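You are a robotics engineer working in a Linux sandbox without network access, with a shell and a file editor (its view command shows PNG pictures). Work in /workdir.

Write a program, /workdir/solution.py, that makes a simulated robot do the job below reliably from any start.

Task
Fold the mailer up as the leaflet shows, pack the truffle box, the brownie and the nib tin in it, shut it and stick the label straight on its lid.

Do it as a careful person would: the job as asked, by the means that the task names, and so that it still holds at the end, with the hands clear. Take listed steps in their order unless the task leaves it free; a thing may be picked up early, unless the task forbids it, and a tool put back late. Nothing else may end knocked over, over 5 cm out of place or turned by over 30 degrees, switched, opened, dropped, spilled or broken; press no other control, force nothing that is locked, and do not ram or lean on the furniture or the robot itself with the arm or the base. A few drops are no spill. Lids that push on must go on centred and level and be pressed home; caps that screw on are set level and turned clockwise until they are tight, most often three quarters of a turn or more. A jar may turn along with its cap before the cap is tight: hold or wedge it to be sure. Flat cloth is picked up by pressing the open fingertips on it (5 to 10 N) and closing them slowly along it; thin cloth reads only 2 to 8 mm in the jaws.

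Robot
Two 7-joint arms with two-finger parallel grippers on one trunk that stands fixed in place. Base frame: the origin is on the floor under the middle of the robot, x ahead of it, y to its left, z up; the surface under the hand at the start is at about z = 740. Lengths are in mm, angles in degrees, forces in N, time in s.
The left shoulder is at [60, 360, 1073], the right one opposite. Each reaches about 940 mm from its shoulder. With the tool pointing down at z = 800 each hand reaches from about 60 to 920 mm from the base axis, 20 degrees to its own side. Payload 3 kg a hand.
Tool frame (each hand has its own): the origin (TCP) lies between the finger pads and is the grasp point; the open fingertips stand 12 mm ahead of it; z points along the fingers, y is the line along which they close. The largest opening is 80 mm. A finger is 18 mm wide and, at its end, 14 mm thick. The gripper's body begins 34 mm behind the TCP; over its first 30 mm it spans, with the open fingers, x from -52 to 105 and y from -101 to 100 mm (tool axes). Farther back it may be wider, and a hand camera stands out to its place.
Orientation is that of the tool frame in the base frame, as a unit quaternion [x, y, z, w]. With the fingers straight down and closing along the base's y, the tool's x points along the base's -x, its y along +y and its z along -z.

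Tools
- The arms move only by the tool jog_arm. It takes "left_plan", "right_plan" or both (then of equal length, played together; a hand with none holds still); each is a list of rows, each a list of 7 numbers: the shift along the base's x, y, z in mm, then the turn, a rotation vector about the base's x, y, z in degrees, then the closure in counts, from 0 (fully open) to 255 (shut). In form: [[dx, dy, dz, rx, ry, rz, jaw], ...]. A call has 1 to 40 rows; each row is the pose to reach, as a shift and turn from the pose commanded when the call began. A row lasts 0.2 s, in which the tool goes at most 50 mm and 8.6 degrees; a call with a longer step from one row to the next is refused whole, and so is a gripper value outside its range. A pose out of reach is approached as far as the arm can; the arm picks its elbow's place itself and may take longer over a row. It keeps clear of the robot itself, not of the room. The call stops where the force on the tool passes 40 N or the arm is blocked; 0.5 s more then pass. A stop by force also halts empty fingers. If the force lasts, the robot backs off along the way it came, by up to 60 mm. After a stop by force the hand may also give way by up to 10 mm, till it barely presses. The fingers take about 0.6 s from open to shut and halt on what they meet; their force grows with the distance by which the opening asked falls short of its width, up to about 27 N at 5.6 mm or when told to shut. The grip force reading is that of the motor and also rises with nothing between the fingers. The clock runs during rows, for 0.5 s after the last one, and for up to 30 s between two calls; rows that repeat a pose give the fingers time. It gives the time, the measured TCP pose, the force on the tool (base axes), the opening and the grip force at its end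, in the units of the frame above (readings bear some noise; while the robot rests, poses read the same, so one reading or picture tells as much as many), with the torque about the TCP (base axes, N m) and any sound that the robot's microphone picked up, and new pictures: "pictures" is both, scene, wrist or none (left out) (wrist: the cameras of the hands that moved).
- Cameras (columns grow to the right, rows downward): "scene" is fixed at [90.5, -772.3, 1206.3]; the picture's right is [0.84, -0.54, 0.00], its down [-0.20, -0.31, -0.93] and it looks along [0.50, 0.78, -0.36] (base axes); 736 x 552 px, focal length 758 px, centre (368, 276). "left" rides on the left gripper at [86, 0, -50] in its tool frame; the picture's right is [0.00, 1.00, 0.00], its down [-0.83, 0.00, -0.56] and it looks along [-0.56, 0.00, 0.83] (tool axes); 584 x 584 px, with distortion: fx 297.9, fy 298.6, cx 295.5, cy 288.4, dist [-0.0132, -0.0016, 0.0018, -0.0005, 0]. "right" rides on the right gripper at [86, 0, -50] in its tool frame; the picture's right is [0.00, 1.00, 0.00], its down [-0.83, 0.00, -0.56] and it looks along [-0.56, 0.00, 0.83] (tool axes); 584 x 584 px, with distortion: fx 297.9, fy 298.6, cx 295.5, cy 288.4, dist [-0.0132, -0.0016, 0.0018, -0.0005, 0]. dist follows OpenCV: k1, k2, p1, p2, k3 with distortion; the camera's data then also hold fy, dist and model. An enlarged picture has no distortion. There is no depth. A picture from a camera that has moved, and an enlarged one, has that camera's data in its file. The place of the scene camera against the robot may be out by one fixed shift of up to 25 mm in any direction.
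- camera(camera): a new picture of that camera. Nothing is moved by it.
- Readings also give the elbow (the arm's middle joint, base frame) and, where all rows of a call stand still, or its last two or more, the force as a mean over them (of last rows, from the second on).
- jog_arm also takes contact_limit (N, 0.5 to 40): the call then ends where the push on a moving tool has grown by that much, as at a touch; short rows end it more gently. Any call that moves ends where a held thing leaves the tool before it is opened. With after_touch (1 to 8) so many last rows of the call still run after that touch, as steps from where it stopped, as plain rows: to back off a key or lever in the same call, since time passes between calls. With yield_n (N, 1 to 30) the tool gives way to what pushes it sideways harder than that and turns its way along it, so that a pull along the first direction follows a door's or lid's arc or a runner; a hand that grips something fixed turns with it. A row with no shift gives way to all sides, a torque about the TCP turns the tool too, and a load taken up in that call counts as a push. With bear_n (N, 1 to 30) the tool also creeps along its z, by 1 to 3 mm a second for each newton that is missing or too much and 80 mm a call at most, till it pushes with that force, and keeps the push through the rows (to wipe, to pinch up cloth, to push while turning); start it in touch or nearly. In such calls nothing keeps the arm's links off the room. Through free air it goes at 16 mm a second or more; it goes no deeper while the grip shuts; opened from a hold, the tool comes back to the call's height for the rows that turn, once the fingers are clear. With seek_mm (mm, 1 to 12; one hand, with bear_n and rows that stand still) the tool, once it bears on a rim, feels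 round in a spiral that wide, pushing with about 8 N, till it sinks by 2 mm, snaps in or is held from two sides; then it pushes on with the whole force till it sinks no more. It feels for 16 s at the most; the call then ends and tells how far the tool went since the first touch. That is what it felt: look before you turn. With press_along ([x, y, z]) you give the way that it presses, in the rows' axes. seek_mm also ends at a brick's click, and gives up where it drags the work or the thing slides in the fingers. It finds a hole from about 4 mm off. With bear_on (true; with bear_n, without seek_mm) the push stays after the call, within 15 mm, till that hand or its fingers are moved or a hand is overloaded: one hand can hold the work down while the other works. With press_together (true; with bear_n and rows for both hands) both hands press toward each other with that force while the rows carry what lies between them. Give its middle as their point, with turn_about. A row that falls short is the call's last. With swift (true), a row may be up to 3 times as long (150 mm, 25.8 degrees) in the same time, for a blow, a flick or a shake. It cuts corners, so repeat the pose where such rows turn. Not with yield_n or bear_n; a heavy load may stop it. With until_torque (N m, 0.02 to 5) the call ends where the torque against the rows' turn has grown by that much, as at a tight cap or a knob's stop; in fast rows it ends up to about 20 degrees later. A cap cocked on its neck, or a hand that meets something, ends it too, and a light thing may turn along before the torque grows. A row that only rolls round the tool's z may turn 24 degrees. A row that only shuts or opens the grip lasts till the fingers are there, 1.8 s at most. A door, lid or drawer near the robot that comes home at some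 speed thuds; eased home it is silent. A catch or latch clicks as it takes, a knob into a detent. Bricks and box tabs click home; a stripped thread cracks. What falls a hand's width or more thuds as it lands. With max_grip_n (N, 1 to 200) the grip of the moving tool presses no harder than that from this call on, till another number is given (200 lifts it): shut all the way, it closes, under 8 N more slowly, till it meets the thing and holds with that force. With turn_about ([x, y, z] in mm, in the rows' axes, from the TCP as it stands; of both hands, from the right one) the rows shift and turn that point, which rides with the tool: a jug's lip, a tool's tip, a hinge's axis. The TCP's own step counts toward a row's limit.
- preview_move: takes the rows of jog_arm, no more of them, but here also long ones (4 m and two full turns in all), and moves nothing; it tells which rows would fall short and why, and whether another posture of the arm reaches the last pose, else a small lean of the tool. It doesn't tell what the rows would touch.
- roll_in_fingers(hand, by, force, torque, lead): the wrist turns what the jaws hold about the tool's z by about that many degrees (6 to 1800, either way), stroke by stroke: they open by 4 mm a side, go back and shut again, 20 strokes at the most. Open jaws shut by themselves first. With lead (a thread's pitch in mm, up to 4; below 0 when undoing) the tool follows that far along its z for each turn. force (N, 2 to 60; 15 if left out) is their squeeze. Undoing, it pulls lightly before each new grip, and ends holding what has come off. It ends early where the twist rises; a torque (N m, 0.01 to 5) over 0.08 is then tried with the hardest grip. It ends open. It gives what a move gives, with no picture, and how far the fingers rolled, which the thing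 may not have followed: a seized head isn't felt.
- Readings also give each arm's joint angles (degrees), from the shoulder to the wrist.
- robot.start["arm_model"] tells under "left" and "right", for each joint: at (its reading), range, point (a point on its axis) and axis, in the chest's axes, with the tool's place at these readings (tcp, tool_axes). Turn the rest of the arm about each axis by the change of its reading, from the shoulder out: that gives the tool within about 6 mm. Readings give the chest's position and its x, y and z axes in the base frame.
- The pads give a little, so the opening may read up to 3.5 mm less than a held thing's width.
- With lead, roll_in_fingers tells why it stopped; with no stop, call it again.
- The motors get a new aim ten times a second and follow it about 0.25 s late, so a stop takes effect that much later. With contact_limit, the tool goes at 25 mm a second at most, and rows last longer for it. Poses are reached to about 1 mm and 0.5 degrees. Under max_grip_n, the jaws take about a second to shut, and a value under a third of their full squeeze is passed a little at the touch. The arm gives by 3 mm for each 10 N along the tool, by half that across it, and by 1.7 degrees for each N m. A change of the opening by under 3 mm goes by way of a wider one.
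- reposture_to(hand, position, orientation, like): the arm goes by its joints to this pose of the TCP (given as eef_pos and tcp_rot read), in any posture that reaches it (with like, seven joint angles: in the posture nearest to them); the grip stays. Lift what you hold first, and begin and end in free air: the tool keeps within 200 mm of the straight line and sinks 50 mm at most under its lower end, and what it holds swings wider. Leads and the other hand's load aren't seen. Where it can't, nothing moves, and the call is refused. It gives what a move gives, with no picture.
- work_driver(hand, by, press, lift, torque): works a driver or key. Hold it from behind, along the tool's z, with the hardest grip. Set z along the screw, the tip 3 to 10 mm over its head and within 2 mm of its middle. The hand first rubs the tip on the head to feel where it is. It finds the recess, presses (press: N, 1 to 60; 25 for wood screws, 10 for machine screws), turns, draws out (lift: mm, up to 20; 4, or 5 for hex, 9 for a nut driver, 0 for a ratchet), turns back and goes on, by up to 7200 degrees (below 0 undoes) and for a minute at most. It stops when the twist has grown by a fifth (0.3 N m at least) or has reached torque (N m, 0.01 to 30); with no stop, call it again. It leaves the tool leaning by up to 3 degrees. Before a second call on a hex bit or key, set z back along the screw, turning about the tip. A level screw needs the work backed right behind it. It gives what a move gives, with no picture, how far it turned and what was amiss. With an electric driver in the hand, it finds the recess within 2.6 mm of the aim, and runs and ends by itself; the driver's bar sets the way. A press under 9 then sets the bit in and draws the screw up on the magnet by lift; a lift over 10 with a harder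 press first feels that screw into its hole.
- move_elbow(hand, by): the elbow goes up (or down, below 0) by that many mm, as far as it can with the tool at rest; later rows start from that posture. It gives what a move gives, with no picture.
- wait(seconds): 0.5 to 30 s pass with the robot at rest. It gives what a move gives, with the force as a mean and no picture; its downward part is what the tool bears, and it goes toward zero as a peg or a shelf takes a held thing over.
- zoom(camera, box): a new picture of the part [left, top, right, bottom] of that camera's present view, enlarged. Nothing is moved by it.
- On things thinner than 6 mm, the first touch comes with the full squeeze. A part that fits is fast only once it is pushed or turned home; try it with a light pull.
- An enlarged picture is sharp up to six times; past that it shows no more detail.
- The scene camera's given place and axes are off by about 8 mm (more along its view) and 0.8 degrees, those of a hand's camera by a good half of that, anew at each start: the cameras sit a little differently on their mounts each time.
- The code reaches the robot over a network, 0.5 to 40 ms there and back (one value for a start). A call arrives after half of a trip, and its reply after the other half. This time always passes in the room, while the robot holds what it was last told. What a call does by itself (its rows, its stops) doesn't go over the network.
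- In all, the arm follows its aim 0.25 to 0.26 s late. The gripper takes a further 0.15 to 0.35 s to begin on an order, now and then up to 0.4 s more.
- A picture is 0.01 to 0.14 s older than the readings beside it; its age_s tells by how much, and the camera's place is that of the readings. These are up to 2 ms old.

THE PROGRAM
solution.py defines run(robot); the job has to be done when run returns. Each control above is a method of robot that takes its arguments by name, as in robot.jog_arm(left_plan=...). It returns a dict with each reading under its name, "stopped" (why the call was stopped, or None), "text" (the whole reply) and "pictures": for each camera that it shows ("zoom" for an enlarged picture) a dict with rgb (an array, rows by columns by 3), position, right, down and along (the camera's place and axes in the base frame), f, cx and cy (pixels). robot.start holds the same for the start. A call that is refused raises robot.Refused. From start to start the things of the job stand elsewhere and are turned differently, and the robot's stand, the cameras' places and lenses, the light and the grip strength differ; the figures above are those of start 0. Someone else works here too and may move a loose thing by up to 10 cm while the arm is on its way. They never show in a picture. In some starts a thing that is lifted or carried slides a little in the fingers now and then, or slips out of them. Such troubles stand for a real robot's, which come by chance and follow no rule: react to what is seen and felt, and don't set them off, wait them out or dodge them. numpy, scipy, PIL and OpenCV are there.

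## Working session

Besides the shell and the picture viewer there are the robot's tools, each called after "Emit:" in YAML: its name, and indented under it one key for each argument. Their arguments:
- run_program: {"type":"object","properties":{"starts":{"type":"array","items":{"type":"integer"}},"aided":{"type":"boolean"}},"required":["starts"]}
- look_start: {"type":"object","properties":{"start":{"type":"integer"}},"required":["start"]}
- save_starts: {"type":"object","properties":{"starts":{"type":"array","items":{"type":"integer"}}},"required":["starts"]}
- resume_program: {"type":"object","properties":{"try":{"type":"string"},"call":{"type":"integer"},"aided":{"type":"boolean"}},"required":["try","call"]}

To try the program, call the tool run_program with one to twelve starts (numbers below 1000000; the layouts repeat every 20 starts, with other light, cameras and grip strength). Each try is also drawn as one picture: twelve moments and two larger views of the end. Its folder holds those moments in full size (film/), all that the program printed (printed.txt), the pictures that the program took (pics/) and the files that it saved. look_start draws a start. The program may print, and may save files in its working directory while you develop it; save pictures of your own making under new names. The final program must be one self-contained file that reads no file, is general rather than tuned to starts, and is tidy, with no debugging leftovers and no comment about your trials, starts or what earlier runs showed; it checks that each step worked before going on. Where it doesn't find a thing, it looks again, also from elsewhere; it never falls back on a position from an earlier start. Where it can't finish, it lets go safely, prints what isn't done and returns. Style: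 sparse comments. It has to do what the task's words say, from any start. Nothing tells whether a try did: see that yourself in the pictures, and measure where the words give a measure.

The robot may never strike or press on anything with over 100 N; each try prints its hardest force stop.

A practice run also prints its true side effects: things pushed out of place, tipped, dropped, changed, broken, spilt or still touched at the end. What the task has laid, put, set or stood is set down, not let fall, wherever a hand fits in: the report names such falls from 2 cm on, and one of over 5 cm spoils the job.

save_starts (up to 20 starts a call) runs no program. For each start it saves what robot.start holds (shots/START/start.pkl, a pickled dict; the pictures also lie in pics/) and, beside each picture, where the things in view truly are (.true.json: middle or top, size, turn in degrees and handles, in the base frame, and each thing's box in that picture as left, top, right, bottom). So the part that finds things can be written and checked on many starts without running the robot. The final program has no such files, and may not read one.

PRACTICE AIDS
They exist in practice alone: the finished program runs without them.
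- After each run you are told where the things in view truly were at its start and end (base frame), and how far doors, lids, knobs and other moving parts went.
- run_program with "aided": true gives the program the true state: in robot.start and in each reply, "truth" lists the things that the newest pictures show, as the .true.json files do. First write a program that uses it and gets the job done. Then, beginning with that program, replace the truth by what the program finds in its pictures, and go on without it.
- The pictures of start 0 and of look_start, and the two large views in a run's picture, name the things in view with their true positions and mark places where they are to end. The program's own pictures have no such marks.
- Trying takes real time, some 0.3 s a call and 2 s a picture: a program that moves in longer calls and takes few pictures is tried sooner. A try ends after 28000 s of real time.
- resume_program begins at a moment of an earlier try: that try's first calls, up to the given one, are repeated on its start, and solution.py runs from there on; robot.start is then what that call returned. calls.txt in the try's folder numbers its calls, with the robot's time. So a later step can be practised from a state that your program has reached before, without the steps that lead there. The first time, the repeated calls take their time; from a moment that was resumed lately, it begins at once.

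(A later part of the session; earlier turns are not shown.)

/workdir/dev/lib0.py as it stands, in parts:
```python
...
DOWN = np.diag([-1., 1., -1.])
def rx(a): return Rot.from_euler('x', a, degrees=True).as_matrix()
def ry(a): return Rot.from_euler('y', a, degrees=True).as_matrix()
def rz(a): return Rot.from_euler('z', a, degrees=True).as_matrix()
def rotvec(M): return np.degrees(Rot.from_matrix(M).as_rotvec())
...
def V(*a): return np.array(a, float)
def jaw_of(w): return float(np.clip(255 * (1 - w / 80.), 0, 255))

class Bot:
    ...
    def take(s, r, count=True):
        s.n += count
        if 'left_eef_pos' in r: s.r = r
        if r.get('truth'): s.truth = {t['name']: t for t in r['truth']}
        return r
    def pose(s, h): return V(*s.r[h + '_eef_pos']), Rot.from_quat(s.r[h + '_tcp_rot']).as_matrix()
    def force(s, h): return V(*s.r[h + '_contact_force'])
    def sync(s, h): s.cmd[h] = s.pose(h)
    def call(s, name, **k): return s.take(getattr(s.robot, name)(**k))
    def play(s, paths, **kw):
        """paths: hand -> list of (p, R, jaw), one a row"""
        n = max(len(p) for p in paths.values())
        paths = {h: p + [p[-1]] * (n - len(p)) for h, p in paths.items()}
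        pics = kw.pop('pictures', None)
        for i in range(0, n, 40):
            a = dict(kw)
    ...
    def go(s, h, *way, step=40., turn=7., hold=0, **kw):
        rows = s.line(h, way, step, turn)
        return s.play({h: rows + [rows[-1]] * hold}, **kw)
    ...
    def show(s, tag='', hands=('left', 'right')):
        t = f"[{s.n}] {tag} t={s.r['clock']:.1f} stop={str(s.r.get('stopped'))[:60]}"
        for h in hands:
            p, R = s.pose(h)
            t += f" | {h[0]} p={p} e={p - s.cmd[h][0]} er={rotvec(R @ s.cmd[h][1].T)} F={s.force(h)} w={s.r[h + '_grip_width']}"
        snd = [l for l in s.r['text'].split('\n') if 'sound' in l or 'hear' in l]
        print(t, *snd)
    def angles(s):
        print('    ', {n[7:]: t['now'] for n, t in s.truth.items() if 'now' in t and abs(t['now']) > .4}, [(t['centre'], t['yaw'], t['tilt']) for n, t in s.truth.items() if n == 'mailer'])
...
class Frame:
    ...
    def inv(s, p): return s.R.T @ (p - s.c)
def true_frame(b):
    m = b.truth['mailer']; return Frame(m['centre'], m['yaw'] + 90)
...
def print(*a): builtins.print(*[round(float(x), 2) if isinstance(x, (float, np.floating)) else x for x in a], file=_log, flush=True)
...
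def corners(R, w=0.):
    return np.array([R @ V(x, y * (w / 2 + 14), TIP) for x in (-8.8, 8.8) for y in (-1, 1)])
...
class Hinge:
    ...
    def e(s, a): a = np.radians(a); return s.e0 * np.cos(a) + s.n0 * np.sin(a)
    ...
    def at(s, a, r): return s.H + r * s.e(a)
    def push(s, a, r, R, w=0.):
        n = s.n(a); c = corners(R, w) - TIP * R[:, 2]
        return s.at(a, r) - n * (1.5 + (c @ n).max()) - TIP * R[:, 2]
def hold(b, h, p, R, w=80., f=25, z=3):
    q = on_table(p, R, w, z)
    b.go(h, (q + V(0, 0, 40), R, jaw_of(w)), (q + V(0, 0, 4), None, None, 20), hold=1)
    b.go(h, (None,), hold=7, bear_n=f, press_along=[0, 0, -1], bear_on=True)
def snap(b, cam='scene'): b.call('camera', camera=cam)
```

```bash
cd /workdir; ./L
```

```text
/workdir/runs/015_start19
bear 10 tip u,z -120.69 0.1 tilt [-0.  -0.1  0. ] F [-1.1 -0.8  2.3] ang -0.0 Lu 36.82
   up 0 (8,) tip u,z -119.85 8.2 tilt [-0.  -0.1  0. ] F [ 0.  -0.2  0.5] ang -0.0 Lu 36.82
   wait tip u,z -119.76 8.3 tilt [-0.  -0.1  0. ] F [-0.1  0.1  0.4] ang -0.0 Lu 36.81
bear 10 tip u,z -100.91 0.2 tilt [0. 0. 0.] F [-1.2 -0.4  0.3] ang 0.0 Lu 37.12
   up 10 (8,) tip u,z -96.7 8.8 tilt [-0.  -0.1  0. ] F [ 0.2  0.2 -0.9] ang 1.1 Lu 37.11
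   wait tip u,z -96.99 8.8 tilt [-0.  -0.1  0. ] F [-0.1  0.4  1.1] ang 1.1 Lu 37.12
bear 10 tip u,z -88.99 0.1 tilt [0.  0.  0.2] F [0.2 0.  0. ] ang 0.8 Lu 37.11
   up 10 (2, 5, 8) tip u,z -79.05 8.6 tilt [-0.  -0.1  0. ] F [-0.2 -0.3 -0.2] ang 1.0 Lu 37.11
   wait tip u,z -79.15 8.4 tilt [-0.  -0.1  0. ] F [ 1.2  0.6 -0.1] ang 1.0 Lu 37.12
bear 16 tip u,z -67.55 0.1 tilt [0. 0. 0.] F [-2.2  0.2  0.1] ang 0.3 Lu 37.22
   up 0 (8,) tip u,z -66.12 7.6 tilt [-0.  -0.1  0. ] F [0.1 0.3 0.7] ang 0.3 Lu 37.11
   wait tip u,z -67.34 8.2 tilt [-0.  -0.1  0. ] F [-0.2  0.6 -0.3] ang 0.3 Lu 37.12
bear 16 tip u,z -85.96 0.2 tilt [0. 0. 0.] F [-0.5 -0.3  0.2] ang 0.3 Lu 37.2
   up 16 (8,) tip u,z -79.65 8.4 tilt [0. 0. 0.] F [-0.2  0.5 -0.6] ang 0.3 Lu 37.11
   wait tip u,z -79.48 8.3 tilt [-0.  -0.1  0. ] F [-0.5 -0.3 -0.5] ang 0.3 Lu 37.11
bear 16 tip u,z -67.97 0.2 tilt [0. 0. 0.] F [-0.2 -0.4 -0.2] ang 0.3 Lu 37.11
   up 16 (2, 5, 8) tip u,z -49.98 8.7 tilt [0. 0. 0.] F [-1.   0.3  0. ] ang 0.6 Lu 37.11
   wait tip u,z -50.17 8.6 tilt [-0.  -0.1  0. ] F [0.1 0.4 0.1] ang 0.6 Lu 37.11
bear 6 tip u,z -107.7 0.2 tilt [0. 0. 0.] F [-0.2 -0.4  0.1] ang 0.6 Lu 37.11
   up 6 (4,) tip u,z -105.21 4.1 tilt [-0.  -0.1  0. ] F [-0.2 -0.5 -0.2] ang 0.6 Lu 37.11
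   wait tip u,z -105.2 3.9 tilt [-0.  -0.1  0. ] F [-0.2 -0.4  0.5] ang 0.6 Lu 37.11
bear 22 tip u,z -114.53 -0.0 tilt [0. 0. 0.] F [-0.7  0.5 -0.5] ang 0.6 Lu 37.2
   up 22 (10,) tip u,z -107.69 10.7 tilt [0.  0.  0.2] F [ 0.8 -0.1 -0.6] ang 0.6 Lu 37.09
   wait tip u,z -107.57 10.6 tilt [-0.  -0.1  0. ] F [-0.1  0.4  0.4] ang 0.6 Lu 37.11
```

```bash
cd /workdir; cut -c1-200 runs/015_start19/calls.txt | head -24; cat runs/015_start19/printed.txt | head
```

```text
1 2.4 s jog_arm
2 3.9 s jog_arm
3 6.0 s jog_arm
4 9.1 s jog_arm
5 10.4 s jog_arm
6 11.3 s jog_arm
7 12.8 s jog_arm
8 14.3 s wait
9 15.1 s jog_arm
10 16.2 s jog_arm
11 18.7 s jog_arm
12 19.4 s jog_arm
13 20.9 s wait
14 21.7 s jog_arm
15 22.9 s jog_arm
16 25.4 s jog_arm
17 26.5 s jog_arm
18 28.0 s wait
19 29.0 s jog_arm
20 30.1 s jog_arm
21 32.6 s jog_arm
22 33.3 s jog_arm
23 34.9 s wait
24 35.8 s jog_arm
```

View /workdir/runs/015_start19/film/02_9s.png

```text
The path /workdir/runs/015_start19/film/02_9s.png does not exist. Please provide a valid path.
```

```bash
cd /workdir; ls runs/015_start19/film; cat > /workdir/dev/mont.py <<'EOF'
import sys, cv2, numpy as np
out, cols, scale = sys.argv[1], int(sys.argv[2]), float(sys.argv[3])
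ims = [cv2.resize(cv2.imread(f), None, fx=scale, fy=scale, interpolation=cv2.INTER_AREA) for f in sys.argv[4:]]
h = max(i.shape[0] for i in ims); w = max(i.shape[1] for i in ims)
rows = (len(ims) + cols - 1) // cols
M = np.zeros((rows * h, cols * w, 3), np.uint8)
for k, (i, f) in enumerate(zip(ims, sys.argv[4:])):
    y, x = k // cols * h, k % cols * w
    M[y:y + i.shape[0], x:x + i.shape[1]] = i
    cv2.putText(M, f.split('/')[-1][:-4], (x + 3, y + 14), 0, .45, (0, 255, 255), 1)
cv2.imwrite(out, M)
EOF
python3 dev/mont.py /tmp/m.png 3 .6 runs/015_start19/film/0[0-5]*
```

```text
00_0s.png
01_6s.png
02_11s.png
03_19s.png
04_25s.png
05_33s.png
06_33s.png
07_39s.png
08_46s.png
09_53s.png
10_58s.png
11_61s.png
```

View /tmp/m.png

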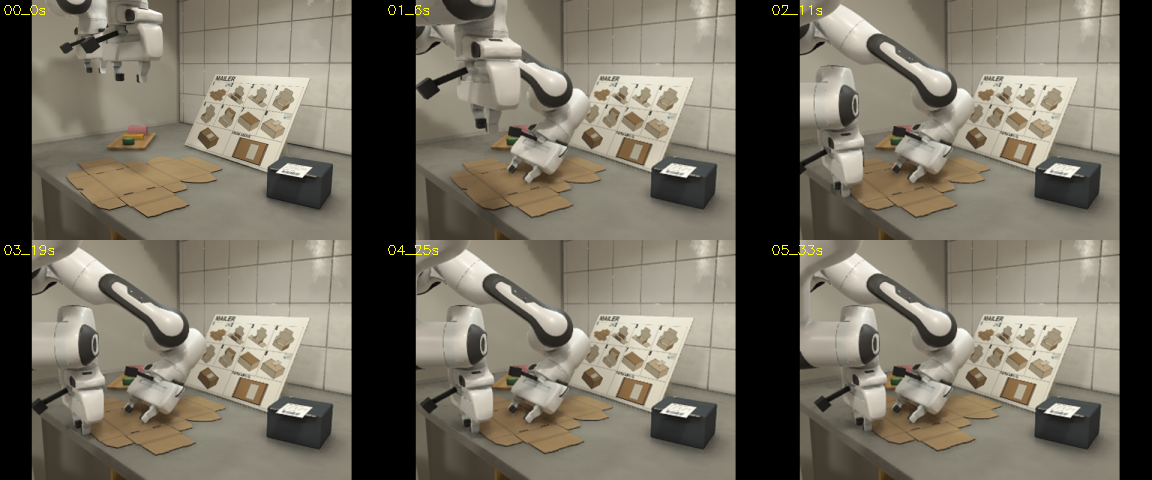

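```bash
cd /workdir/dev; python3 - <<'EOF'
s=open('lib0.py').read()
s=s.replace("    def call(s, name, **k): return s.take(getattr(s.robot, name)(**k))","""    def call(s, name, **k):
        r = s.take(getattr(s.robot, name)(**k))
        if r.get('stopped'): print(f'  !![{s.n}]', r['stopped'])
        for l in r['text'].split('\\n'):
            if 'sound' in l or 'hear' in l: print(f'  ~~[{s.n}]', l)
        return r""")
s=s.replace("""        snd = [l for l in s.r['text'].split('\\n') if 'sound' in l or 'hear' in l]
        print(t, *snd)""","        print(t)").replace(" stop={str(s.r.get('stopped'))[:60]}","")
open('lib0.py','w').write(s)
EOF
cat > e5.py <<'EOF'
def run(robot):
    b = Bot(robot); M = true_frame(b); U, W, Z = M.R.T
    RR = M.R @ DOWN; b.jaw['right'] = 130
    b.go('right', (M(-135, -200, 70), RR), (M(-135, 0, 70),))
    F = Hinge(M(-56.5, 0, 1.5), -U, Z)
    def st(tag):
        p, R = b.pose('right'); q = M.inv(p)
        print(tag, 'tip u,z', q[0] + 8.8, q[2] - 12.3, 'F', b.force('right'), 'ang', b.truth['mailer front wall']['now'], 'Lu', M.inv(b.pose('left')[0])[0], b.force('left'), b.r['clock'])
    for f, fb, rows in ((10, 0, (8,)), (10, 10, (8,)), (10, 10, (2, 5, 8)), (14, 0, (8,)), (14, 14, (8,)), (14, 14, (2, 5, 8)), (6, 6, (4,))):
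        M = true_frame(b)
        b.sync('right')
        b.go('right', (M(-133, 0, 25),), (M(-131, 0, 12.3), None, None, 6), hold=1)
        r = b.go('right', (M(-120, 0, 12.3),), step=1.5, contact_limit=5); st('touch')
        r = b.go('right', (None,), hold=5, bear_n=f, press_along=list(U)); st(f'bear {f}')
        if r['stopped']: print(r['text']); return
        p = b.pose('right')[0]
        kw = dict(bear_n=fb, press_along=list(U)) if fb else {}
        r = b.play({'right': [(p + F.at(a, 59.5) - F.at(0, 59.5), RR, 130) for a in rows]}, **kw); st(f'   up {fb} {rows}')
        if r['stopped']: print(r['text']); return
        b.call('wait', seconds=1); st('   wait')
        b.go('right', (M(-135, 0, 25),))
EOF
cat lib0.py e5.py > ../solution.py
```

```text
(no output)
```

Emit:
resume_program:
  try: "runs/014_start19"
  call: 3
  aided: true

```text
start 19: the program ran to its end; ended at 64 s after 43 calls; force stops 0; side effects: post box is still touched; picture: runs/016_start19/film.png
truly, at the start (base frame, mm): mailer middle [503.0, 12.0, 741.0], turned -96.0 degrees; truffle box middle [825.0, 437.0, 770.0], turned -135.0 degrees; mailer inside top [507.0, 11.0, 743.0], turned -96.0 degrees; brownie middle [765.0, 377.0, 761.0], turned -132.0 degrees; nib tin middle [706.0, 319.0, 763.0], turned -45.0 degrees; label middle [711.0, -360.0, 815.0], turned -76.0 degrees; mailer right outer wall middle [489.0, -116.0, 741.0], turned to -0.0 degrees (shut 90.0, open 0.0); mailer right wall top middle [485.0, -150.0, 741.0], turned to 0.0 degrees (shut 90.0, open 0.0); mailer right front ear middle [405.0, -98.0, 741.0], turned to -0.0 degrees (shut 90.0, open 0.0); mailer right back ear middle [575.0, -117.0, 741.0], turned to 0.0 degrees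 (shut 90.0, open 0.0); mailer right inner wall middle [481.0, -183.0, 741.0], turned to 0.0 degrees (shut 90.0, open 0.0); mailer front wall middle [417.0, 21.0, 741.0], turned to 0.0 degrees (shut 90.0, open 0.0); mailer back wall middle [590.0, 2.0, 741.0], turned to -0.0 degrees (shut 90.0, open 0.0); mailer left inner wall middle [524.0, 207.0, 741.0], turned to 0.0 degrees (shut 90.0, open 0.0); mailer left wall top middle [521.0, 174.0, 741.0], turned to 0.0 degrees (shut 90.0, open 0.0); mailer right lid wing middle [663.0, -116.0, 741.0], turned to 0.0 degrees (shut 90.0, open 0.0)
truly, at the end (base frame, mm): mailer middle [508.0, 10.0, 741.0], turned -96.0 degrees; truffle box middle [825.0, 437.0, 770.0], turned -135.0 degrees; mailer inside top [512.0, 10.0, 743.0], turned -96.0 degrees; brownie middle [765.0, 377.0, 761.0], turned -132.0 degrees; nib tin middle [706.0, 319.0, 763.0], turned -45.0 degrees; label middle [711.0, -360.0, 815.0], turned -76.0 degrees; mailer front wall middle [421.0, 19.0, 742.0], turned to 0.8 degrees (shut 90.0, open 0.0); mailer back wall middle [594.0, 2.0, 741.0], turned to 0.0 degrees (shut 90.0, open 0.0); mailer right back ear middle [581.0, -117.0, 742.0], turned to 0.1 degrees (shut 90.0, open 0.0); mailer right front ear middle [410.0, -100.0, 742.0], turned to 0.0 degrees (shut 90.0, open 0.0); mailer left front ear middle [435.0, 138.0, 742.0], turned to 0.0 degrees (shut 90.0, open 0.0); mailer left back ear middle [605.0, 121.0, 742.0], turned to 0.0 degrees (shut 90.0, open 0.0); mailer right outer wall middle [495.0, -118.0, 742.0], turned to 0.1 degrees (shut 90.0, open 0.0); mailer left outer wall middle [521.0, 139.0, 742.0], turned to 0.3 degrees (shut 90.0, open 0.0); mailer lid middle [679.0, -7.0,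 742.0], turned to -0.0 degrees (shut 90.0, open 0.0); mailer right wall top middle [491.0, -152.0, 742.0], turned to -0.0 degrees (shut 90.0, open 0.0)
truly, parts that move: mailer right outer wall turns from 90 (shut) to 0 (open) degrees: -0 at the start, -0 to 0.1 on the way, 0.1 at the end; mailer right wall top turns from 90 (shut) to 0 (open) degrees: 0 at the start, 0 to 0 on the way, -0 at the end; mailer right front ear turns from 90 (shut) to 0 (open) degrees: -0 at the start, -0 to -0 on the way, 0 at the end; mailer right back ear turns from 90 (shut) to 0 (open) degrees: 0 at the start, 0 to 0.1 on the way, 0.1 at the end; mailer right inner wall turns from 90 (shut) to 0 (open) degrees: 0 at the start, 0 to 0 on the way, 0 at the end; mailer front wall turns from 90 (shut) to 0 (open) degrees: 0 at the start, 0 to 6.5 on the way, 0.8 at the end; mailer back wall turns from 90 (shut) to 0 (open) degrees: -0 at the start, -0 to 0.1 on the way, 0 at the end; mailer left inner wall turns from 90 (shut) to 0 (open) degrees: 0 at the start, 0 to 0 on the way, 0 at the end
```

```bash
cd /workdir; ./L
```

```text
/workdir/runs/016_start19
  !![3] stopped in row 3 (right hand): the force on the tool changed by as much as was asked; the commanded pose now lies on the row's line, as far along as the tool got
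touch tip u,z -121.18 0.1 F [-0.2  0.4  1.1] ang -0.0 Lu 36.71 [-4.2  2.1 25.7] 11.2
bear 10 tip u,z -116.7 -0.2 F [-8.1  0.4  4.2] ang 0.0 Lu 37.24 [-0.4  0.2 24. ] 12.9
   up 0 (8,) tip u,z -115.5 6.0 F [-7.   2.8 -1.3] ang 5.3 Lu 37.96 [-0.2  1.4 22.7] 13.7
   wait tip u,z -115.39 6.0 F [-7.8  2.2 -1.4] ang 5.3 Lu 38.06 [-0.2  0.7 23.5] 15.2
  !![9] stopped in row 6 (right hand): the force on the tool changed by as much as was asked; the commanded pose now lies on the row's line, as far along as the tool got
touch tip u,z -118.15 0.3 F [-0.2  0.4  0.3] ang 0.2 Lu 35.97 [-0.4  1.2 23.6] 19.1
bear 10 tip u,z -117.66 0.2 F [-9.4 -2.   2.6] ang 0.0 Lu 36.17 [-0.1  2.2 25.3] 20.8
   up 10 (8,) tip u,z -116.87 6.9 F [-8.8  1.9 -1.4] ang 6.5 Lu 36.48 [ 0.   1.5 25.9] 21.5
   wait tip u,z -116.77 6.8 F [-9.4  0.2 -0.1] ang 6.5 Lu 36.49 [ 0.6  2.1 25.7] 23.1
  !![15] stopped in row 8 (right hand): the force on the tool changed by as much as was asked; the commanded pose now lies on the row's line, as far along as the tool got
touch tip u,z -117.37 0.3 F [-0.1  0.7 -1. ] ang 0.0 Lu 36.59 [ 0.5  1.3 25.5] 27.3
bear 10 tip u,z -117.0 0.3 F [-7.5  1.   1.2] ang -0.0 Lu 36.69 [ 0.7  0.8 26.1] 29.0
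   up 10 (2, 5, 8) tip u,z -116.48 6.8 F [-9.5  1.9 -1.9] ang 6.2 Lu 36.8 [ 0.9  2.  26. ] 30.2
   wait tip u,z -116.38 6.8 F [-9.9  1.  -0.4] ang 6.2 Lu 36.8 [ 2.5  1.9 25.8] 31.7
  !![21] stopped in row 4 (right hand): the force on the tool changed by as much as was asked; the commanded pose now lies on the row's line, as far along as the tool got
touch tip u,z -120.13 0.2 F [-0.4 -0.4  0.7] ang -0.0 Lu 35.9 [ 1.3  1.5 26.1] 35.2
bear 14 tip u,z -117.17 0.3 F [-13.1   0.8   5.1] ang -0.0 Lu 36.3 [ 3.6  0.4 23.6] 36.9
   up 0 (8,) tip u,z -116.4 5.6 F [-11.8   2.   -0.7] ang 5.4 Lu 37.11 [ 5.   0.  24.6] 37.6
   wait tip u,z -116.29 5.6 F [-10.3   2.1  -0.1] ang 5.3 Lu 37.11 [ 4.1 -0.4 23.9] 39.1
  !![27] stopped in row 6 (right hand): the force on the tool changed by as much as was asked; the commanded pose now lies on the row's line, as far along as the tool got
touch tip u,z -118.09 0.1 F [-0.1 -0.3  0.8] ang 0.1 Lu 36.11 [ 3.4  0.  24.5] 43.1
bear 14 tip u,z -117.16 0.3 F [-14.5  -0.2   3.1] ang -0.0 Lu 36.31 [ 6.1  0.  24.1] 44.8
   up 14 (8,) tip u,z -116.56 7.1 F [-13.5   2.1   0. ] ang 6.5 Lu 36.51 [ 6.  -1.1 22.8] 45.5
   wait tip u,z -116.57 7.0 F [-12.1   0.9  -0.7] ang 6.5 Lu 36.61 [ 5.8  0.3 22.9] 47.0
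  !![33] stopped in row 4 (right hand): the force on the tool changed by as much as was asked; the commanded pose now lies on the row's line, as far along as the tool got
touch tip u,z -121.42 0.1 F [ 0.8 -0.4  2.5] ang -0.0 Lu 36.51 [ 5.2 -0.5 23.4] 50.5
bear 14 tip u,z -116.76 -0.0 F [-15.1   2.6   5.3] ang -0.0 Lu 36.51 [ 4.9 -0.4 25.6] 52.2
   up 14 (2, 5, 8) tip u,z -116.13 5.8 F [-11.8   4.3  -0.9] ang 5.3 Lu 36.73 [ 5.1  0.  26.4] 53.4
   wait tip u,z -116.02 5.8 F [-11.5   2.9   0.2] ang 5.3 Lu 36.73 [ 4.  -0.7 26.1] 54.9
  !![39] stopped in row 7 (right hand): the force on the tool changed by as much as was asked; the commanded pose now lies on the row's line, as far along as the tool got
touch tip u,z -117.96 0.6 F [-0.5  0.8 -0.4] ang 0.0 Lu 35.32 [ 5.7 -1.5 25.8] 59.0
bear 6 tip u,z -117.75 0.6 F [-4.1  0.4  0.5] ang -0.0 Lu 35.32 [ 5.7 -2.  26.1] 60.8
   up 6 (4,) tip u,z -117.69 4.0 F [-4.8  0.2 -1.1] ang 3.2 Lu 35.32 [ 5.2 -0.9 25.9] 61.5
   wait tip u,z -117.69 4.0 F [-5.4  0.  -0.8] ang 3.1 Lu 35.32 [ 5.3 -2.  26.2] 63.0
```

```bash
cd /workdir/dev; cat >> lib0.py <<'EOF'
ZZ = V(0, 0, 1)
def lift(b, h, hinge, r, R, w, push, angles, gap=5.):
    """friction lift of a flat panel by its edge; the edge point is hinge.at(0, r)"""
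    inward = -hinge.e0; c = corners(R, w)
    low = c[c[:, 2] < c[:, 2].min() + .5]; low = low[low @ inward > (low @ inward).max() - .5].mean(0)
    q = hinge.at(0, r + gap) - low; q[2] = 740 - low[2]; j = jaw_of(w)
    b.go(h, (q + 30 * ZZ, R, j), (q + 4 * ZZ, None, None, 15), hold=1)
    b.go(h, (None,), hold=3, bear_n=3, press_along=[0, 0, -1]); b.show('table', [h])
    b.go(h, (b.cmd[h][0] + .7 * ZZ,), hold=4, bear_n=5, press_along=list(inward)); b.show('edge', [h])
    p = b.pose(h)[0]; R = b.cmd[h][1]
    b.play({h: [(p + hinge.at(a, r) - hinge.at(0, r), R, j) for a in (0, 0, 0, *angles)]}, bear_n=push, press_along=list(inward)); b.show('up', [h]); b.angles()
EOF
cat > e4.py <<'EOF'
def run(robot):
    b = Bot(robot); M = true_frame(b); U, W, Z = M.R.T
    RR = M.R @ DOWN
    b.go('right', (M(-135, -200, 70), RR, 130), (M(-135, 0, 70),))
    F = Hinge(M(-56.5, 0, 1.5), -U, Z)
    lift(b, 'right', F, 60, RR, 39, 14, (3, 7, 12, 18, 24, 30, 36, 42, 48, 54, 60))
    b.go('right', (M(-140, 0, 75),), (M(-140, -220, 150),)); b.angles()
    b.sync('left')
    RL = M.R @ ry(12) @ DOWN
    b.go('left', (M(20, 0, 60),))
    b.sync('left'); M = true_frame(b)
    hold(b, 'left', M(-10, 0, 0), RL); b.show('hold', ['left']); b.angles()
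    RW = M.R @ rz(-24) @ rx(22) @ rz(90) @ DOWN
    b.sync('right'); M = true_frame(b)
    b.go('right', (M(100, -220, 200), RW, 255))
    B = Hinge(M(56.5, -103, 1.5), U, Z)
    lift(b, 'right', B, 158, RW, 0, 7, (2, 5, 9, 14, 20, 26, 32, 38, 44, 50))
    snap(b); b.angles()
EOF
cat lib0.py e4.py > ../solution.py
```

```text
(no output)
```

Emit:
resume_program:
  try: "runs/014_start19"
  call: 3
  aided: true

```text
start 19: the program ran to its end; ended at 36 s after 15 calls; force stops 0; side effects: post box is still touched; picture: runs/017_start19/film.png
truly, at the start (base frame, mm): mailer middle [503.0, 12.0, 741.0], turned -96.0 degrees; truffle box middle [825.0, 437.0, 770.0], turned -135.0 degrees; mailer inside top [507.0, 11.0, 743.0], turned -96.0 degrees; brownie middle [765.0, 377.0, 761.0], turned -132.0 degrees; nib tin middle [706.0, 319.0, 763.0], turned -45.0 degrees; label middle [711.0, -360.0, 815.0], turned -76.0 degrees; mailer right outer wall middle [489.0, -116.0, 741.0], turned to -0.0 degrees (shut 90.0, open 0.0); mailer right wall top middle [485.0, -150.0, 741.0], turned to 0.0 degrees (shut 90.0, open 0.0); mailer right front ear middle [405.0, -98.0, 741.0], turned to -0.0 degrees (shut 90.0, open 0.0); mailer right back ear middle [575.0, -117.0, 741.0], turned to 0.0 degrees (shut 90.0, open 0.0); mailer right inner wall middle [481.0, -183.0, 741.0], turned to 0.0 degrees (shut 90.0, open 0.0); mailer front wall middle [417.0, 21.0, 741.0], turned to 0.0 degrees (shut 90.0, open 0.0); mailer back wall middle [590.0, 2.0, 741.0], turned to -0.0 degrees (shut 90.0, open 0.0); mailer left inner wall middle [524.0, 207.0, 741.0], turned to 0.0 degrees (shut 90.0, open 0.0); mailer left wall top middle [521.0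, 174.0, 741.0], turned to 0.0 degrees (shut 90.0, open 0.0); mailer right lid wing middle [663.0, -116.0, 741.0], turned to 0.0 degrees (shut 90.0, open 0.0)
truly, at the end (base frame, mm): mailer middle [508.0, 10.0, 741.0], turned -96.0 degrees; truffle box middle [825.0, 437.0, 770.0], turned -135.0 degrees; brownie middle [765.0, 377.0, 761.0], turned -132.0 degrees; nib tin middle [706.0, 319.0, 763.0], turned -45.0 degrees; label middle [711.0, -360.0, 815.0], turned -76.0 degrees; mailer front wall middle [422.0, 20.0, 745.0], turned to 6.4 degrees (shut 90.0, open 0.0); mailer back wall middle [594.0, 1.0, 742.0], turned to 0.6 degrees (shut 90.0, open 0.0); mailer left outer wall middle [522.0, 139.0, 742.0], turned to 0.6 degrees (shut 90.0, open 0.0); mailer right outer wall middle [493.0, -118.0, 742.0], turned to 0.1 degrees (shut 90.0, open 0.0); mailer right lid wing middle [668.0, -117.0, 742.0], turned to 0.6 degrees (shut 90.0, open 0.0); mailer left front ear middle [436.0, 139.0, 745.0], turned to 0.0 degrees (shut 90.0, open 0.0); mailer right front ear middle [409.0, -99.0, 745.0], turned to 0.1 degrees (shut 90.0, open 0.0); mailer left back ear middle [606.0, 120.0, 742.0], turned to 0.1 degrees (shut 90.0, open 0.0); mailer right back ear middle [580.0, -118.0, 742.0], turned to 0.3 degrees (shut 90.0, open 0.0); mailer left wall top middle [525.0, 172.0, 742.0], turned to -0.1 degrees (shut 90.0, open 0.0); mailer right wall top middle [490.0, -151.0, 742.0], turned to -0.0 degrees (shut 90.0, open 0.0)
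truly, parts that move: mailer right outer wall turns from 90 (shut) to 0 (open) degrees: -0 at the start, -0 to 0.2 on the way, 0.1 at the end; mailer right wall top turns from 90 (shut) to 0 (open) degrees: 0 at the start, 0 to 0 on the way, -0 at the end; mailer right front ear turns from 90 (shut) to 0 (open) degrees: -0 at the start, -0 to 0.1 on the way, 0.1 at the end; mailer right back ear turns from 90 (shut) to 0 (open) degrees: 0 at the start, 0 to 0.3 on the way, 0.3 at the end; mailer right inner wall turns from 90 (shut) to 0 (open) degrees: 0 at the start, 0 to 0 on the way, 0 at the end; mailer front wall turns from 90 (shut) to 0 (open) degrees: 0 at the start, 0 to 6.4 on the way, 6.4 at the end; mailer back wall turns from 90 (shut) to 0 (open) degrees: -0 at the start, -0 to 0.6 on the way, 0.6 at the end; mailer left inner wall turns from 90 (shut) to 0 (open) degrees: 0 at the start, 0 to 0 on the way, 0 at the end
```

```bash
cd /workdir; ./L
```

```text
/workdir/runs/017_start19
[3] table t=11.7 | r p=[374.9  22.5 753.1] e=[0. 0. 0.] F=[-0.1  0.2  0.3] w=38.9
[4] edge t=13.2 | r p=[377.6  21.9 753.2] e=[0. 0. 0.] F=[-6.4 -0.9  0.1] w=39.3
[5] up t=16.6 | r p=[427.4  16.6 805.5] e=[0. 0. 0.] F=[-0.1  0.2  0.5] w=38.9
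     {'front wall': 6.4, 'left outer wall': 0.8} [([507.0, 11.0, 741.0], -96.0, 0)]
     {'front wall': 6.4, 'left outer wall': 0.8} [([507.0, 11.0, 741.0], -96.0, 0)]
[9] hold t=24.2 | l p=[496.7  12.6 756.5] e=[0. 0. 0.] F=[-7.   4.1 25. ] w=79.8
     {'front wall': 6.4, 'left outer wall': 0.6} [([507.0, 11.0, 741.0], -96.0, 0)]
[12] table t=31.1 | r p=[ 727.9 -119.6  754.5] e=[0. 0. 0.] F=[ 0.1 -0.2  2. ] w=0.0
[13] edge t=32.6 | r p=[ 725.4 -119.6  754.6] e=[0. 0. 0.] F=[2.9 0.2 3.1] w=0.0
[14] up t=35.8 | r p=[ 664.8 -113.5  874.1] e=[0. 0. 0.] F=[-0.2  0.  -0.4] w=0.0
     {'front wall': 6.4, 'back wall': 0.6, 'left outer wall': 0.6, 'right lid wing': 0.6} [([508.0, 10.0, 741.0], -96.0, 0)]
     {'front wall': 6.4, 'back wall': 0.6, 'left outer wall': 0.6, 'right lid wing': 0.6} [([508.0, 10.0, 741.0], -96.0, 0)]
```

```bash
cd /workdir/dev; cat > e5.py <<'EOF'
def run(robot):
    b = Bot(robot); M = true_frame(b); U, W, Z = M.R.T
    RR = M.R @ DOWN; b.jaw['right'] = 130
    b.go('right', (M(-135, -200, 70), RR), (M(-135, 0, 70),))
    F = Hinge(M(-56.5, 0, 1.5), -U, Z)
    def st(tag):
        p, R = b.pose('right'); q = M.inv(p + R @ V(-8.8, 0, 12.3)); a = b.truth['mailer front wall']['now']; s, c = np.sin(np.radians(a)), np.cos(np.radians(a))
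        du = M.inv(b.pose('left')[0])[0] - L0
        x, z = -56.5 + du - q[0], q[2] - 1.5; f = M.R.T @ b.force('right')
        print(tag, 'ang', a, 'r', x * c + z * s, 'off', z * c - x * s, 'N', -f[0] * c + f[2] * s, 'T', -f[0] * s - f[2] * c, 'du', du, 'tilt', rotvec(R @ RR.T), b.r['clock'])
    L0 = M.inv(b.pose('left')[0])[0]
    b.go('right', (M(-133, 0, 25),), (M(-129, 0, 12.3), None, None, 6), hold=1)
    r = b.go('right', (None,), hold=5, bear_n=5, press_along=list(U)); st('touch')
    r = b.go('right', (None,), hold=5, bear_n=14, press_along=list(U)); st('bear')
    A = [0, 4, 8, 11, 14, 17, 20, 23, 26, 30, 35, 40, 50]
    for a0, a in zip(A, A[1:]):
        p = b.pose('right')[0]
        r = b.play({'right': [(p + F.at(a, 59.5) - F.at(a0, 59.5), RR, 130)] * 3}, bear_n=14, press_along=list(-F.e(a))); st(f'   up {a}')
        if np.linalg.norm(b.force('right')) < 3: break
EOF
cat lib0.py e5.py > ../solution.py
```

```text
(no output)
```

Emit:
resume_program:
  try: "runs/014_start19"
  call: 3
  aided: true

```text
start 19: the program ran to its end; ended at 28 s after 16 calls; force stops 0; side effects: post box is still touched; post box front is still touched; picture: runs/018_start19/film.png
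truly, at the start (base frame, mm): mailer middle [503.0, 12.0, 741.0], turned -96.0 degrees; truffle box middle [825.0, 437.0, 770.0], turned -135.0 degrees; mailer inside top [507.0, 11.0, 743.0], turned -96.0 degrees; brownie middle [765.0, 377.0, 761.0], turned -132.0 degrees; nib tin middle [706.0, 319.0, 763.0], turned -45.0 degrees; label middle [711.0, -360.0, 815.0], turned -76.0 degrees; mailer right outer wall middle [489.0, -116.0, 741.0], turned to -0.0 degrees (shut 90.0, open 0.0); mailer right wall top middle [485.0, -150.0, 741.0], turned to 0.0 degrees (shut 90.0, open 0.0); mailer right front ear middle [405.0, -98.0, 741.0], turned to -0.0 degrees (shut 90.0, open 0.0); mailer right back ear middle [575.0, -117.0, 741.0], turned to 0.0 degrees (shut 90.0, open 0.0); mailer right inner wall middle [481.0, -183.0, 741.0], turned to 0.0 degrees (shut 90.0, open 0.0); mailer front wall middle [417.0, 21.0, 741.0], turned to 0.0 degrees (shut 90.0, open 0.0); mailer back wall middle [590.0, 2.0, 741.0], turned to -0.0 degrees (shut 90.0, open 0.0); mailer left inner wall middle [524.0, 207.0, 741.0], turned to 0.0 degrees (shut 90.0, open 0.0); mailer left wall top middle [521.0, 174.0, 741.0], turned to 0.0 degrees (shut 90.0, open 0.0); mailer right lid wing middle [663.0, -116.0, 741.0], turned to 0.0 degrees (shut 90.0, open 0.0)
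truly, at the end (base frame, mm): mailer middle [509.0, 11.0, 741.0], turned -96.0 degrees; truffle box middle [825.0, 437.0, 770.0], turned -135.0 degrees; mailer inside top [513.0, 11.0, 743.0], turned -96.0 degrees; brownie middle [765.0, 377.0, 761.0], turned -132.0 degrees; nib tin middle [706.0, 319.0, 763.0], turned -45.0 degrees; label middle [711.0, -360.0, 815.0], turned -76.0 degrees; mailer front wall middle [433.0, 19.0, 764.0], turned to 49.2 degrees (shut 90.0, open 0.0); mailer back wall middle [596.0, 2.0, 742.0], turned to 0.0 degrees (shut 90.0, open 0.0); mailer right front ear middle [421.0, -100.0, 764.0], turned to 0.0 degrees (shut 90.0, open 0.0); mailer right back ear middle [581.0, -117.0, 742.0], turned to 0.0 degrees (shut 90.0, open 0.0); mailer left front ear middle [446.0, 138.0, 764.0], turned to 0.0 degrees (shut 90.0, open 0.0); mailer left back ear middle [607.0, 121.0, 742.0], turned to 0.0 degrees (shut 90.0, open 0.0); mailer right outer wall middle [495.0, -117.0, 741.0], turned to 0.0 degrees (shut 90.0, open 0.0); mailer left outer wall middle [522.0, 139.0, 742.0], turned to 0.6 degrees (shut 90.0, open 0.0); mailer lid middle [680.0, -7.0, 742.0], turned to -0.0 degrees (shut 90.0, open 0.0); mailer right wall top middle [492.0, -151.0, 742.0], turned to -0.0 degrees (shut 90.0, open 0.0)
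truly, parts that move: mailer right outer wall turns from 90 (shut) to 0 (open) degrees: -0 at the start, -0 to -0 on the way, 0 at the end; mailer right wall top turns from 90 (shut) to 0 (open) degrees: 0 at the start, 0 to 0 on the way, -0 at the end; mailer right front ear turns from 90 (shut) to 0 (open) degrees: -0 at the start, -0 to -0 on the way, 0 at the end; mailer right back ear turns from 90 (shut) to 0 (open) degrees: 0 at the start, 0 to 0 on the way, 0 at the end; mailer right inner wall turns from 90 (shut) to 0 (open) degrees: 0 at the start, 0 to 0 on the way, 0 at the end; mailer front wall turns from 90 (shut) to 0 (open) degrees: 0 at the start, 0 to 49.2 on the way, 49.2 at the end; mailer back wall turns from 90 (shut) to 0 (open) degrees: -0 at the start, -0 to 0.1 on the way, 0 at the end; mailer left inner wall turns from 90 (shut) to 0 (open) degrees: 0 at the start, 0 to 0 on the way, 0 at the end
```

```bash
cd /workdir; ./L
```

```text
/workdir/runs/018_start19
touch ang -0.0 r 60.94 off -0.9 N 4.13 T -0.3 du 0.74 tilt [0. 0. 0.] 12.5
bear ang -0.0 r 60.47 off -1.15 N 15.02 T -7.1 du 3.34 tilt [-0.2  0.4  0.2] 14.3
   up 4 ang 2.4 r 60.16 off -1.19 N 12.44 T 1.02 du 3.84 tilt [-0.2  0.5  0.2] 15.4
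   up 8 ang 5.3 r 59.87 off -1.03 N 13.4 T 1.75 du 3.95 tilt [-0.1  0.   0. ] 16.5
   up 11 ang 8.9 r 59.54 off -0.8 N 13.31 T 2.49 du 4.25 tilt [-0.  -0.1  0. ] 17.6
   up 14 ang 11.6 r 59.47 off -0.45 N 13.89 T 3.77 du 4.25 tilt [-0.  -0.1  0. ] 18.8
   up 17 ang 14.2 r 59.45 off -0.33 N 13.79 T 3.7 du 4.15 tilt [ 0.2  0.2 -0.1] 19.9
   up 20 ang 16.7 r 59.22 off -0.06 N 15.05 T 4.41 du 4.15 tilt [ 0.1  0.2 -0.1] 21.0
   up 23 ang 20.2 r 59.0 off 0.32 N 13.94 T 4.49 du 4.15 tilt [ 0.2 -0.5 -0.1] 22.1
   up 26 ang 23.4 r 59.11 off 0.88 N 15.25 T 4.09 du 4.15 tilt [-0.1  0.1  0.2] 23.2
   up 30 ang 27.0 r 59.16 off 1.08 N 14.79 T 4.51 du 4.14 tilt [-0.2 -0.1  0. ] 24.4
   up 35 ang 32.2 r 59.0 off 1.61 N 14.84 T 3.68 du 4.15 tilt [ 0.   0.  -0.1] 25.5
   up 40 ang 37.8 r 59.16 off 1.95 N 15.98 T 3.92 du 4.04 tilt [ 0.   0.  -0.1] 26.6
   up 50 ang 49.2 r 59.45 off 2.5 N 13.73 T 3.51 du 4.14 tilt [-0.  -0.2 -0.1] 27.7
```

```bash
cd /workdir/dev; python3 - <<'EOF'
s=open('lib0.py').read()
i=s.index('def lift(')
s=s[:i]+'''def lift(b, h, hinge, r, R, w, push, angles, gap=5.):
    """friction lift of a flat panel by its edge; the edge point is hinge.at(0, r)"""
    inward = -hinge.e0; c = corners(R, w)
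    low = c[c[:, 2] < c[:, 2].min() + .5]; low = low[low @ inward > (low @ inward).max() - .5].mean(0)
    q = hinge.at(0, r + gap) - low; q[2] = 740 - low[2]; j = jaw_of(w)
    b.go(h, (q + 30 * ZZ, R, j), (q + 3 * ZZ, None, None, 15), hold=1)
    b.go(h, (None,), hold=5, bear_n=3, press_along=[0, 0, -1]); b.show('table', [h])
    b.go(h, (b.cmd[h][0] + .4 * ZZ,), hold=5, bear_n=5, press_along=list(inward)); b.show('edge', [h])
    b.go(h, (None,), hold=2, bear_n=push, press_along=list(inward))
    a0 = 0; out = []
    for a in angles:
        p, R = b.cmd[h]; d = hinge.at(a, r) - hinge.at(a0, r)
        b.play({h: [(p + d * k, R, j) for k in (.5, 1, 1)]}, bear_n=push, press_along=list(-hinge.e((a + a0) / 2))); a0 = a
        f = b.force(h); out.append((a, round(float(f @ hinge.e(a)), 1), round(float(-f @ hinge.n(a)), 1)))
        if out[-1][1] < push / 3: break
    print('lift', out); b.angles()
    return out[-1][1] >= push / 3
def fold(b, h, hinge, r, R, w, a0, a1, da=10, **kw):
    n = int(np.ceil(abs(a1 - a0) / da))
    return b.go(h, *[(hinge.push(a, r, R, w), R, jaw_of(w)) for a in np.linspace(a0, a1, n + 1)], **kw)
'''
open('lib0.py','w').write(s)
EOF
cat > e4.py <<'EOF'
def run(robot):
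    b = Bot(robot); M = true_frame(b); U, W, Z = M.R.T
    RR = M.R @ DOWN
    b.go('right', (M(-135, -200, 70), RR, 130), (M(-135, 0, 70),))
    F = Hinge(M(-56.5, 0, 1.5), -U, Z)
    lift(b, 'right', F, 60, RR, 39, 13, (7, 14, 21, 29, 38, 48, 60))
    b.go('right', (M(-140, 0, 75),), (M(-140, -220, 150),)); b.angles()
    b.sync('left')
    RL = M.R @ ry(12) @ DOWN
    b.go('left', (M(20, 0, 60),))
    b.sync('left'); M = true_frame(b)
    hold(b, 'left', M(-10, 0, 0), RL); b.show('hold', ['left']); b.angles()
    RW = M.R @ rz(-24) @ rx(22) @ rz(90) @ DOWN
    b.sync('right'); M = true_frame(b)
    b.go('right', (M(100, -220, 200), RW, 255))
    B = Hinge(M(56.5, -103, 1.5), U, Z)
    lift(b, 'right', B, 158, RW, 0, 7, (3, 7, 11, 15, 20, 25, 30, 36, 42, 50))
    snap(b); b.angles()
EOF
cat lib0.py e4.py > ../solution.py
```

```text
(no output)
```

Emit:
resume_program:
  try: "runs/014_start19"
  call: 3
  aided: true

```text
start 19: the program ran to its end; ended at 51 s after 32 calls; force stops 0; side effects: post box is still touched; picture: runs/019_start19/film.png
truly, at the start (base frame, mm): mailer middle [503.0, 12.0, 741.0], turned -96.0 degrees; truffle box middle [825.0, 437.0, 770.0], turned -135.0 degrees; mailer inside top [507.0, 11.0, 743.0], turned -96.0 degrees; brownie middle [765.0, 377.0, 761.0], turned -132.0 degrees; nib tin middle [706.0, 319.0, 763.0], turned -45.0 degrees; label middle [711.0, -360.0, 815.0], turned -76.0 degrees; mailer right outer wall middle [489.0, -116.0, 741.0], turned to -0.0 degrees (shut 90.0, open 0.0); mailer right wall top middle [485.0, -150.0, 741.0], turned to 0.0 degrees (shut 90.0, open 0.0); mailer right front ear middle [405.0, -98.0, 741.0], turned to -0.0 degrees (shut 90.0, open 0.0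); mailer right back ear middle [575.0, -117.0, 741.0], turned to 0.0 degrees (shut 90.0, open 0.0); mailer right inner wall middle [481.0, -183.0, 741.0], turned to 0.0 degrees (shut 90.0, open 0.0); mailer front wall middle [417.0, 21.0, 741.0], turned to 0.0 degrees (shut 90.0, open 0.0); mailer back wall middle [590.0, 2.0, 741.0], turned to -0.0 degrees (shut 90.0, open 0.0); mailer left inner wall middle [524.0, 207.0, 741.0], turned to 0.0 degrees (shut 90.0, open 0.0); mailer left wall top middle [521.0, 174.0, 741.0], turned to 0.0 degrees (shut 90.0, open 0.0); mailer right lid wing middle [663.0, -116.0, 741.0], turned to 0.0 degrees (shut 90.0, open 0.0)
truly, at the end (base frame, mm): mailer middle [507.0, 10.0, 741.0], turned -96.0 degrees; truffle box middle [825.0, 437.0, 770.0], turned -135.0 degrees; mailer inside top [511.0, 10.0, 743.0], turned -96.0 degrees; brownie middle [765.0, 377.0, 761.0], turned -132.0 degrees; nib tin middle [706.0, 319.0, 763.0], turned -45.0 degrees; label middle [711.0, -360.0, 815.0], turned -76.0 degrees; mailer front wall middle [424.0, 20.0, 755.0], turned to 25.6 degrees (shut 90.0, open 0.0); mailer back wall middle [594.0, 1.0, 744.0], turned to 5.0 degrees (shut 90.0, open 0.0); mailer right lid wing middle [666.0, -117.0, 759.0], turned to -0.3 degrees (shut 90.0, open 0.0); mailer left outer wall middle [521.0, 139.0, 742.0], turned to 0.2 degrees (shut 90.0, open 0.0); mailer right outer wall middle [493.0, -118.0, 742.0], turned to 0.0 degrees (shut 90.0, open 0.0); mailer left front ear middle [438.0, 139.0, 754.0], turned to 0.0 degrees (shut 90.0, open 0.0); mailer right front ear middle [412.0, -100.0, 754.0], turned to 0.0 degrees (shut 90.0, open 0.0); mailer right back ear middle [579.0, -118.0, 744.0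], turned to 0.1 degrees (shut 90.0, open 0.0); mailer lid middle [677.0, -8.0, 759.0], turned to 8.2 degrees (shut 90.0, open 0.0); mailer left back ear middle [605.0, 120.0, 744.0], turned to 0.0 degrees (shut 90.0, open 0.0)
truly, parts that move: mailer right outer wall turns from 90 (shut) to 0 (open) degrees: -0 at the start, -0 to 0.1 on the way, 0 at the end; mailer right wall top turns from 90 (shut) to 0 (open) degrees: 0 at the start, 0 to 0 on the way, -0 at the end; mailer right front ear turns from 90 (shut) to 0 (open) degrees: -0 at the start, -0 to -0 on the way, 0 at the end; mailer right back ear turns from 90 (shut) to 0 (open) degrees: 0 at the start, 0 to 0.1 on the way, 0.1 at the end; mailer right inner wall turns from 90 (shut) to 0 (open) degrees: 0 at the start, 0 to 0 on the way, 0 at the end; mailer front wall turns from 90 (shut) to 0 (open) degrees: 0 at the start, 0 to 58.5 on the way, 25.6 at the end; mailer back wall turns from 90 (shut) to 0 (open) degrees: -0 at the start, -0 to 24.5 on the way, 5 at the end; mailer left inner wall turns from 90 (shut) to 0 (open) degrees: 0 at the start, 0 to 0 on the way, 0 at the end
```

```bash
cd /workdir; ./L
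```

```text
/workdir/runs/019_start19
[3] table t=12.1 | r p=[375.1  23.  752.4] e=[0. 0. 0.] F=[-0.6 -1.7  4.5] w=38.9
[4] edge t=13.8 | r p=[377.4  22.5 752.3] e=[0. 0. 0.] F=[-6.1  0.3  2.5] w=38.9
lift [(7, 11.0, 1.2), (14, 11.7, 3.6), (21, 12.5, 5.2), (29, 13.0, 6.0), (38, 13.2, 5.9), (48, 11.4, 4.9), (60, 12.1, 5.0)]
     {'front wall': 58.5} [([508.0, 11.0, 741.0], -96.0, 0)]
     {'front wall': 25.7} [([508.0, 11.0, 741.0], -96.0, 0)]
[16] hold t=30.4 | l p=[497.1  12.5 756.4] e=[0. 0. 0.] F=[-7.5  4.5 24.6] w=79.8
     {'front wall': 25.6} [([507.0, 11.0, 741.0], -96.0, 0)]
[19] table t=37.0 | r p=[ 728.1 -120.1  754.8] e=[0. 0. 0.] F=[-0.3 -0.4  3. ] w=0.1
[20] edge t=38.7 | r p=[ 724.1 -120.1  754.8] e=[0. 0. 0.] F=[ 1.2 -1.   4.4] w=0.1
lift [(3, 5.5, 0.8), (7, 7.1, 1.1), (11, 8.1, 1.1), (15, 6.7, 0.8), (20, 5.7, 1.0), (25, 5.3, 2.5), (30, 6.1, 1.9), (36, 5.4, 1.4), (42, 6.1, 0.5), (50, 0.1, 0.3)]
     {'front wall': 25.6, 'back wall': 5.0, 'lid': 8.2} [([507.0, 10.0, 741.0], -96.0, 0)]
     {'front wall': 25.6, 'back wall': 5.0, 'lid': 8.2} [([507.0, 10.0, 741.0], -96.0, 0)]
```

```bash
cd /workdir/dev; python3 - <<'EOF'
s=open('lib0.py').read()
s=s.replace("def lift(b, h, hinge, r, R, w, push, angles, gap=5.):","def lift(b, h, hinge, r, R, w, push, angles, gap=5., a0=0, z=0):")
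s=s.replace("""    b.go(h, (q + 30 * ZZ, R, j), (q + 3 * ZZ, None, None, 15), hold=1)
    b.go(h, (None,), hold=5, bear_n=3, press_along=[0, 0, -1]); b.show('table', [h])
""","""    b.go(h, (q + 30 * ZZ, R, j), (q + (3 + z) * ZZ, None, None, 15), hold=1)
    if not z: b.go(h, (None,), hold=5, bear_n=3, press_along=[0, 0, -1]); b.show('table', [h])
""").replace("    a0 = 0; out = []","    out = []").replace("bear_n=5, press_along=list(inward)","bear_n=4, press_along=list(inward)")
s+='''
def let_go(b, h, up=50):
    b.sync(h); b.go(h, (b.cmd[h][0] + up * ZZ,), step=25); b.sync(h)
def side_hold(b, h, M):
    s = 1 if h == 'left' else -1; R = M.R @ rz(-90 * s) @ DOWN
    b.go(h, (M(0, 200 * s, 130), R, jaw_of(66)))
    hold(b, h, M(0, 200 * s, 0), R, 66); b.show('side hold', [h])
'''
open('lib0.py','w').write(s)
EOF
cat > e4.py <<'EOF'
def run(robot):
    b = Bot(robot); M = true_frame(b); U, W, Z = M.R.T
    RR = M.R @ DOWN
    b.go('right', (M(-135, -200, 70), RR, 130), (M(-135, 0, 70),))
    F = Hinge(M(-56.5, 0, 1.5), -U, Z)
    lift(b, 'right', F, 60, RR, 39, 13, (7, 15, 23, 32, 42, 52))
    b.go('right', (M(-140, 0, 75),), (M(-140, -220, 150),)); b.angles()
    let_go(b, 'left'); M = true_frame(b)
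    hold(b, 'left', M(-25, 0, 0), RR); b.show('hold', ['left']); b.angles()
    RW = M.R @ rz(-24) @ rx(22) @ rz(90) @ DOWN
    b.sync('right'); M = true_frame(b)
    b.go('right', (M(100, -220, 200), RW, 255))
    B = Hinge(M(56.5, -103, 1.5), U, Z)
    lift(b, 'right', B, 158, RW, 0, 4.5, (4, 9, 15, 22, 30))
    b.go('right', (b.cmd['right'][0] + 35 * U,), step=15); b.angles(); b.sync('right')
    lift(b, 'right', B, 158, RW, 0, 3.5, (12, 19, 27, 35, 44, 53, 63, 73, 83), a0=6, z=2, gap=8)
    snap(b); b.angles()
    b.go('right', (M(200, -115, 150),), step=20); b.angles()
    b.sync('left'); b.go('left', (M(-25, 0, 90),), (M(-25, 150, 130),)); b.sync('left')
    side_hold(b, 'left', M)
    M = true_frame(b); b.sync('right')
    B = Hinge(M(56.5, -115, 1.5), U, Z)
    Rf = lambda a: M.R @ ry(np.interp(a, [40, 85], [20, 0])) @ rx(28) @ rz(90) @ DOWN
    b.go('right', (M(225, -115, 100), Rf(30)))
    for a0, a1 in ((30, 60), (60, 90), (90, 120), (120, 150), (150, 168)):
        b.go('right', *[(B.push(a, 140, Rf(a)), Rf(a)) for a in np.linspace(a0, a1, 6)], hold=1); b.show(f'{a1}', ['right']); b.angles()
    snap(b)
    b.go('right', *[(B.push(a, 140, Rf(a)), Rf(a)) for a in np.linspace(160, 70, 10)], hold=1); b.angles()
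    b.go('right', (M(120, -220, 150),)); snap(b); b.angles()
EOF
cat lib0.py e4.py > ../solution.py
```

```text
(no output)
```

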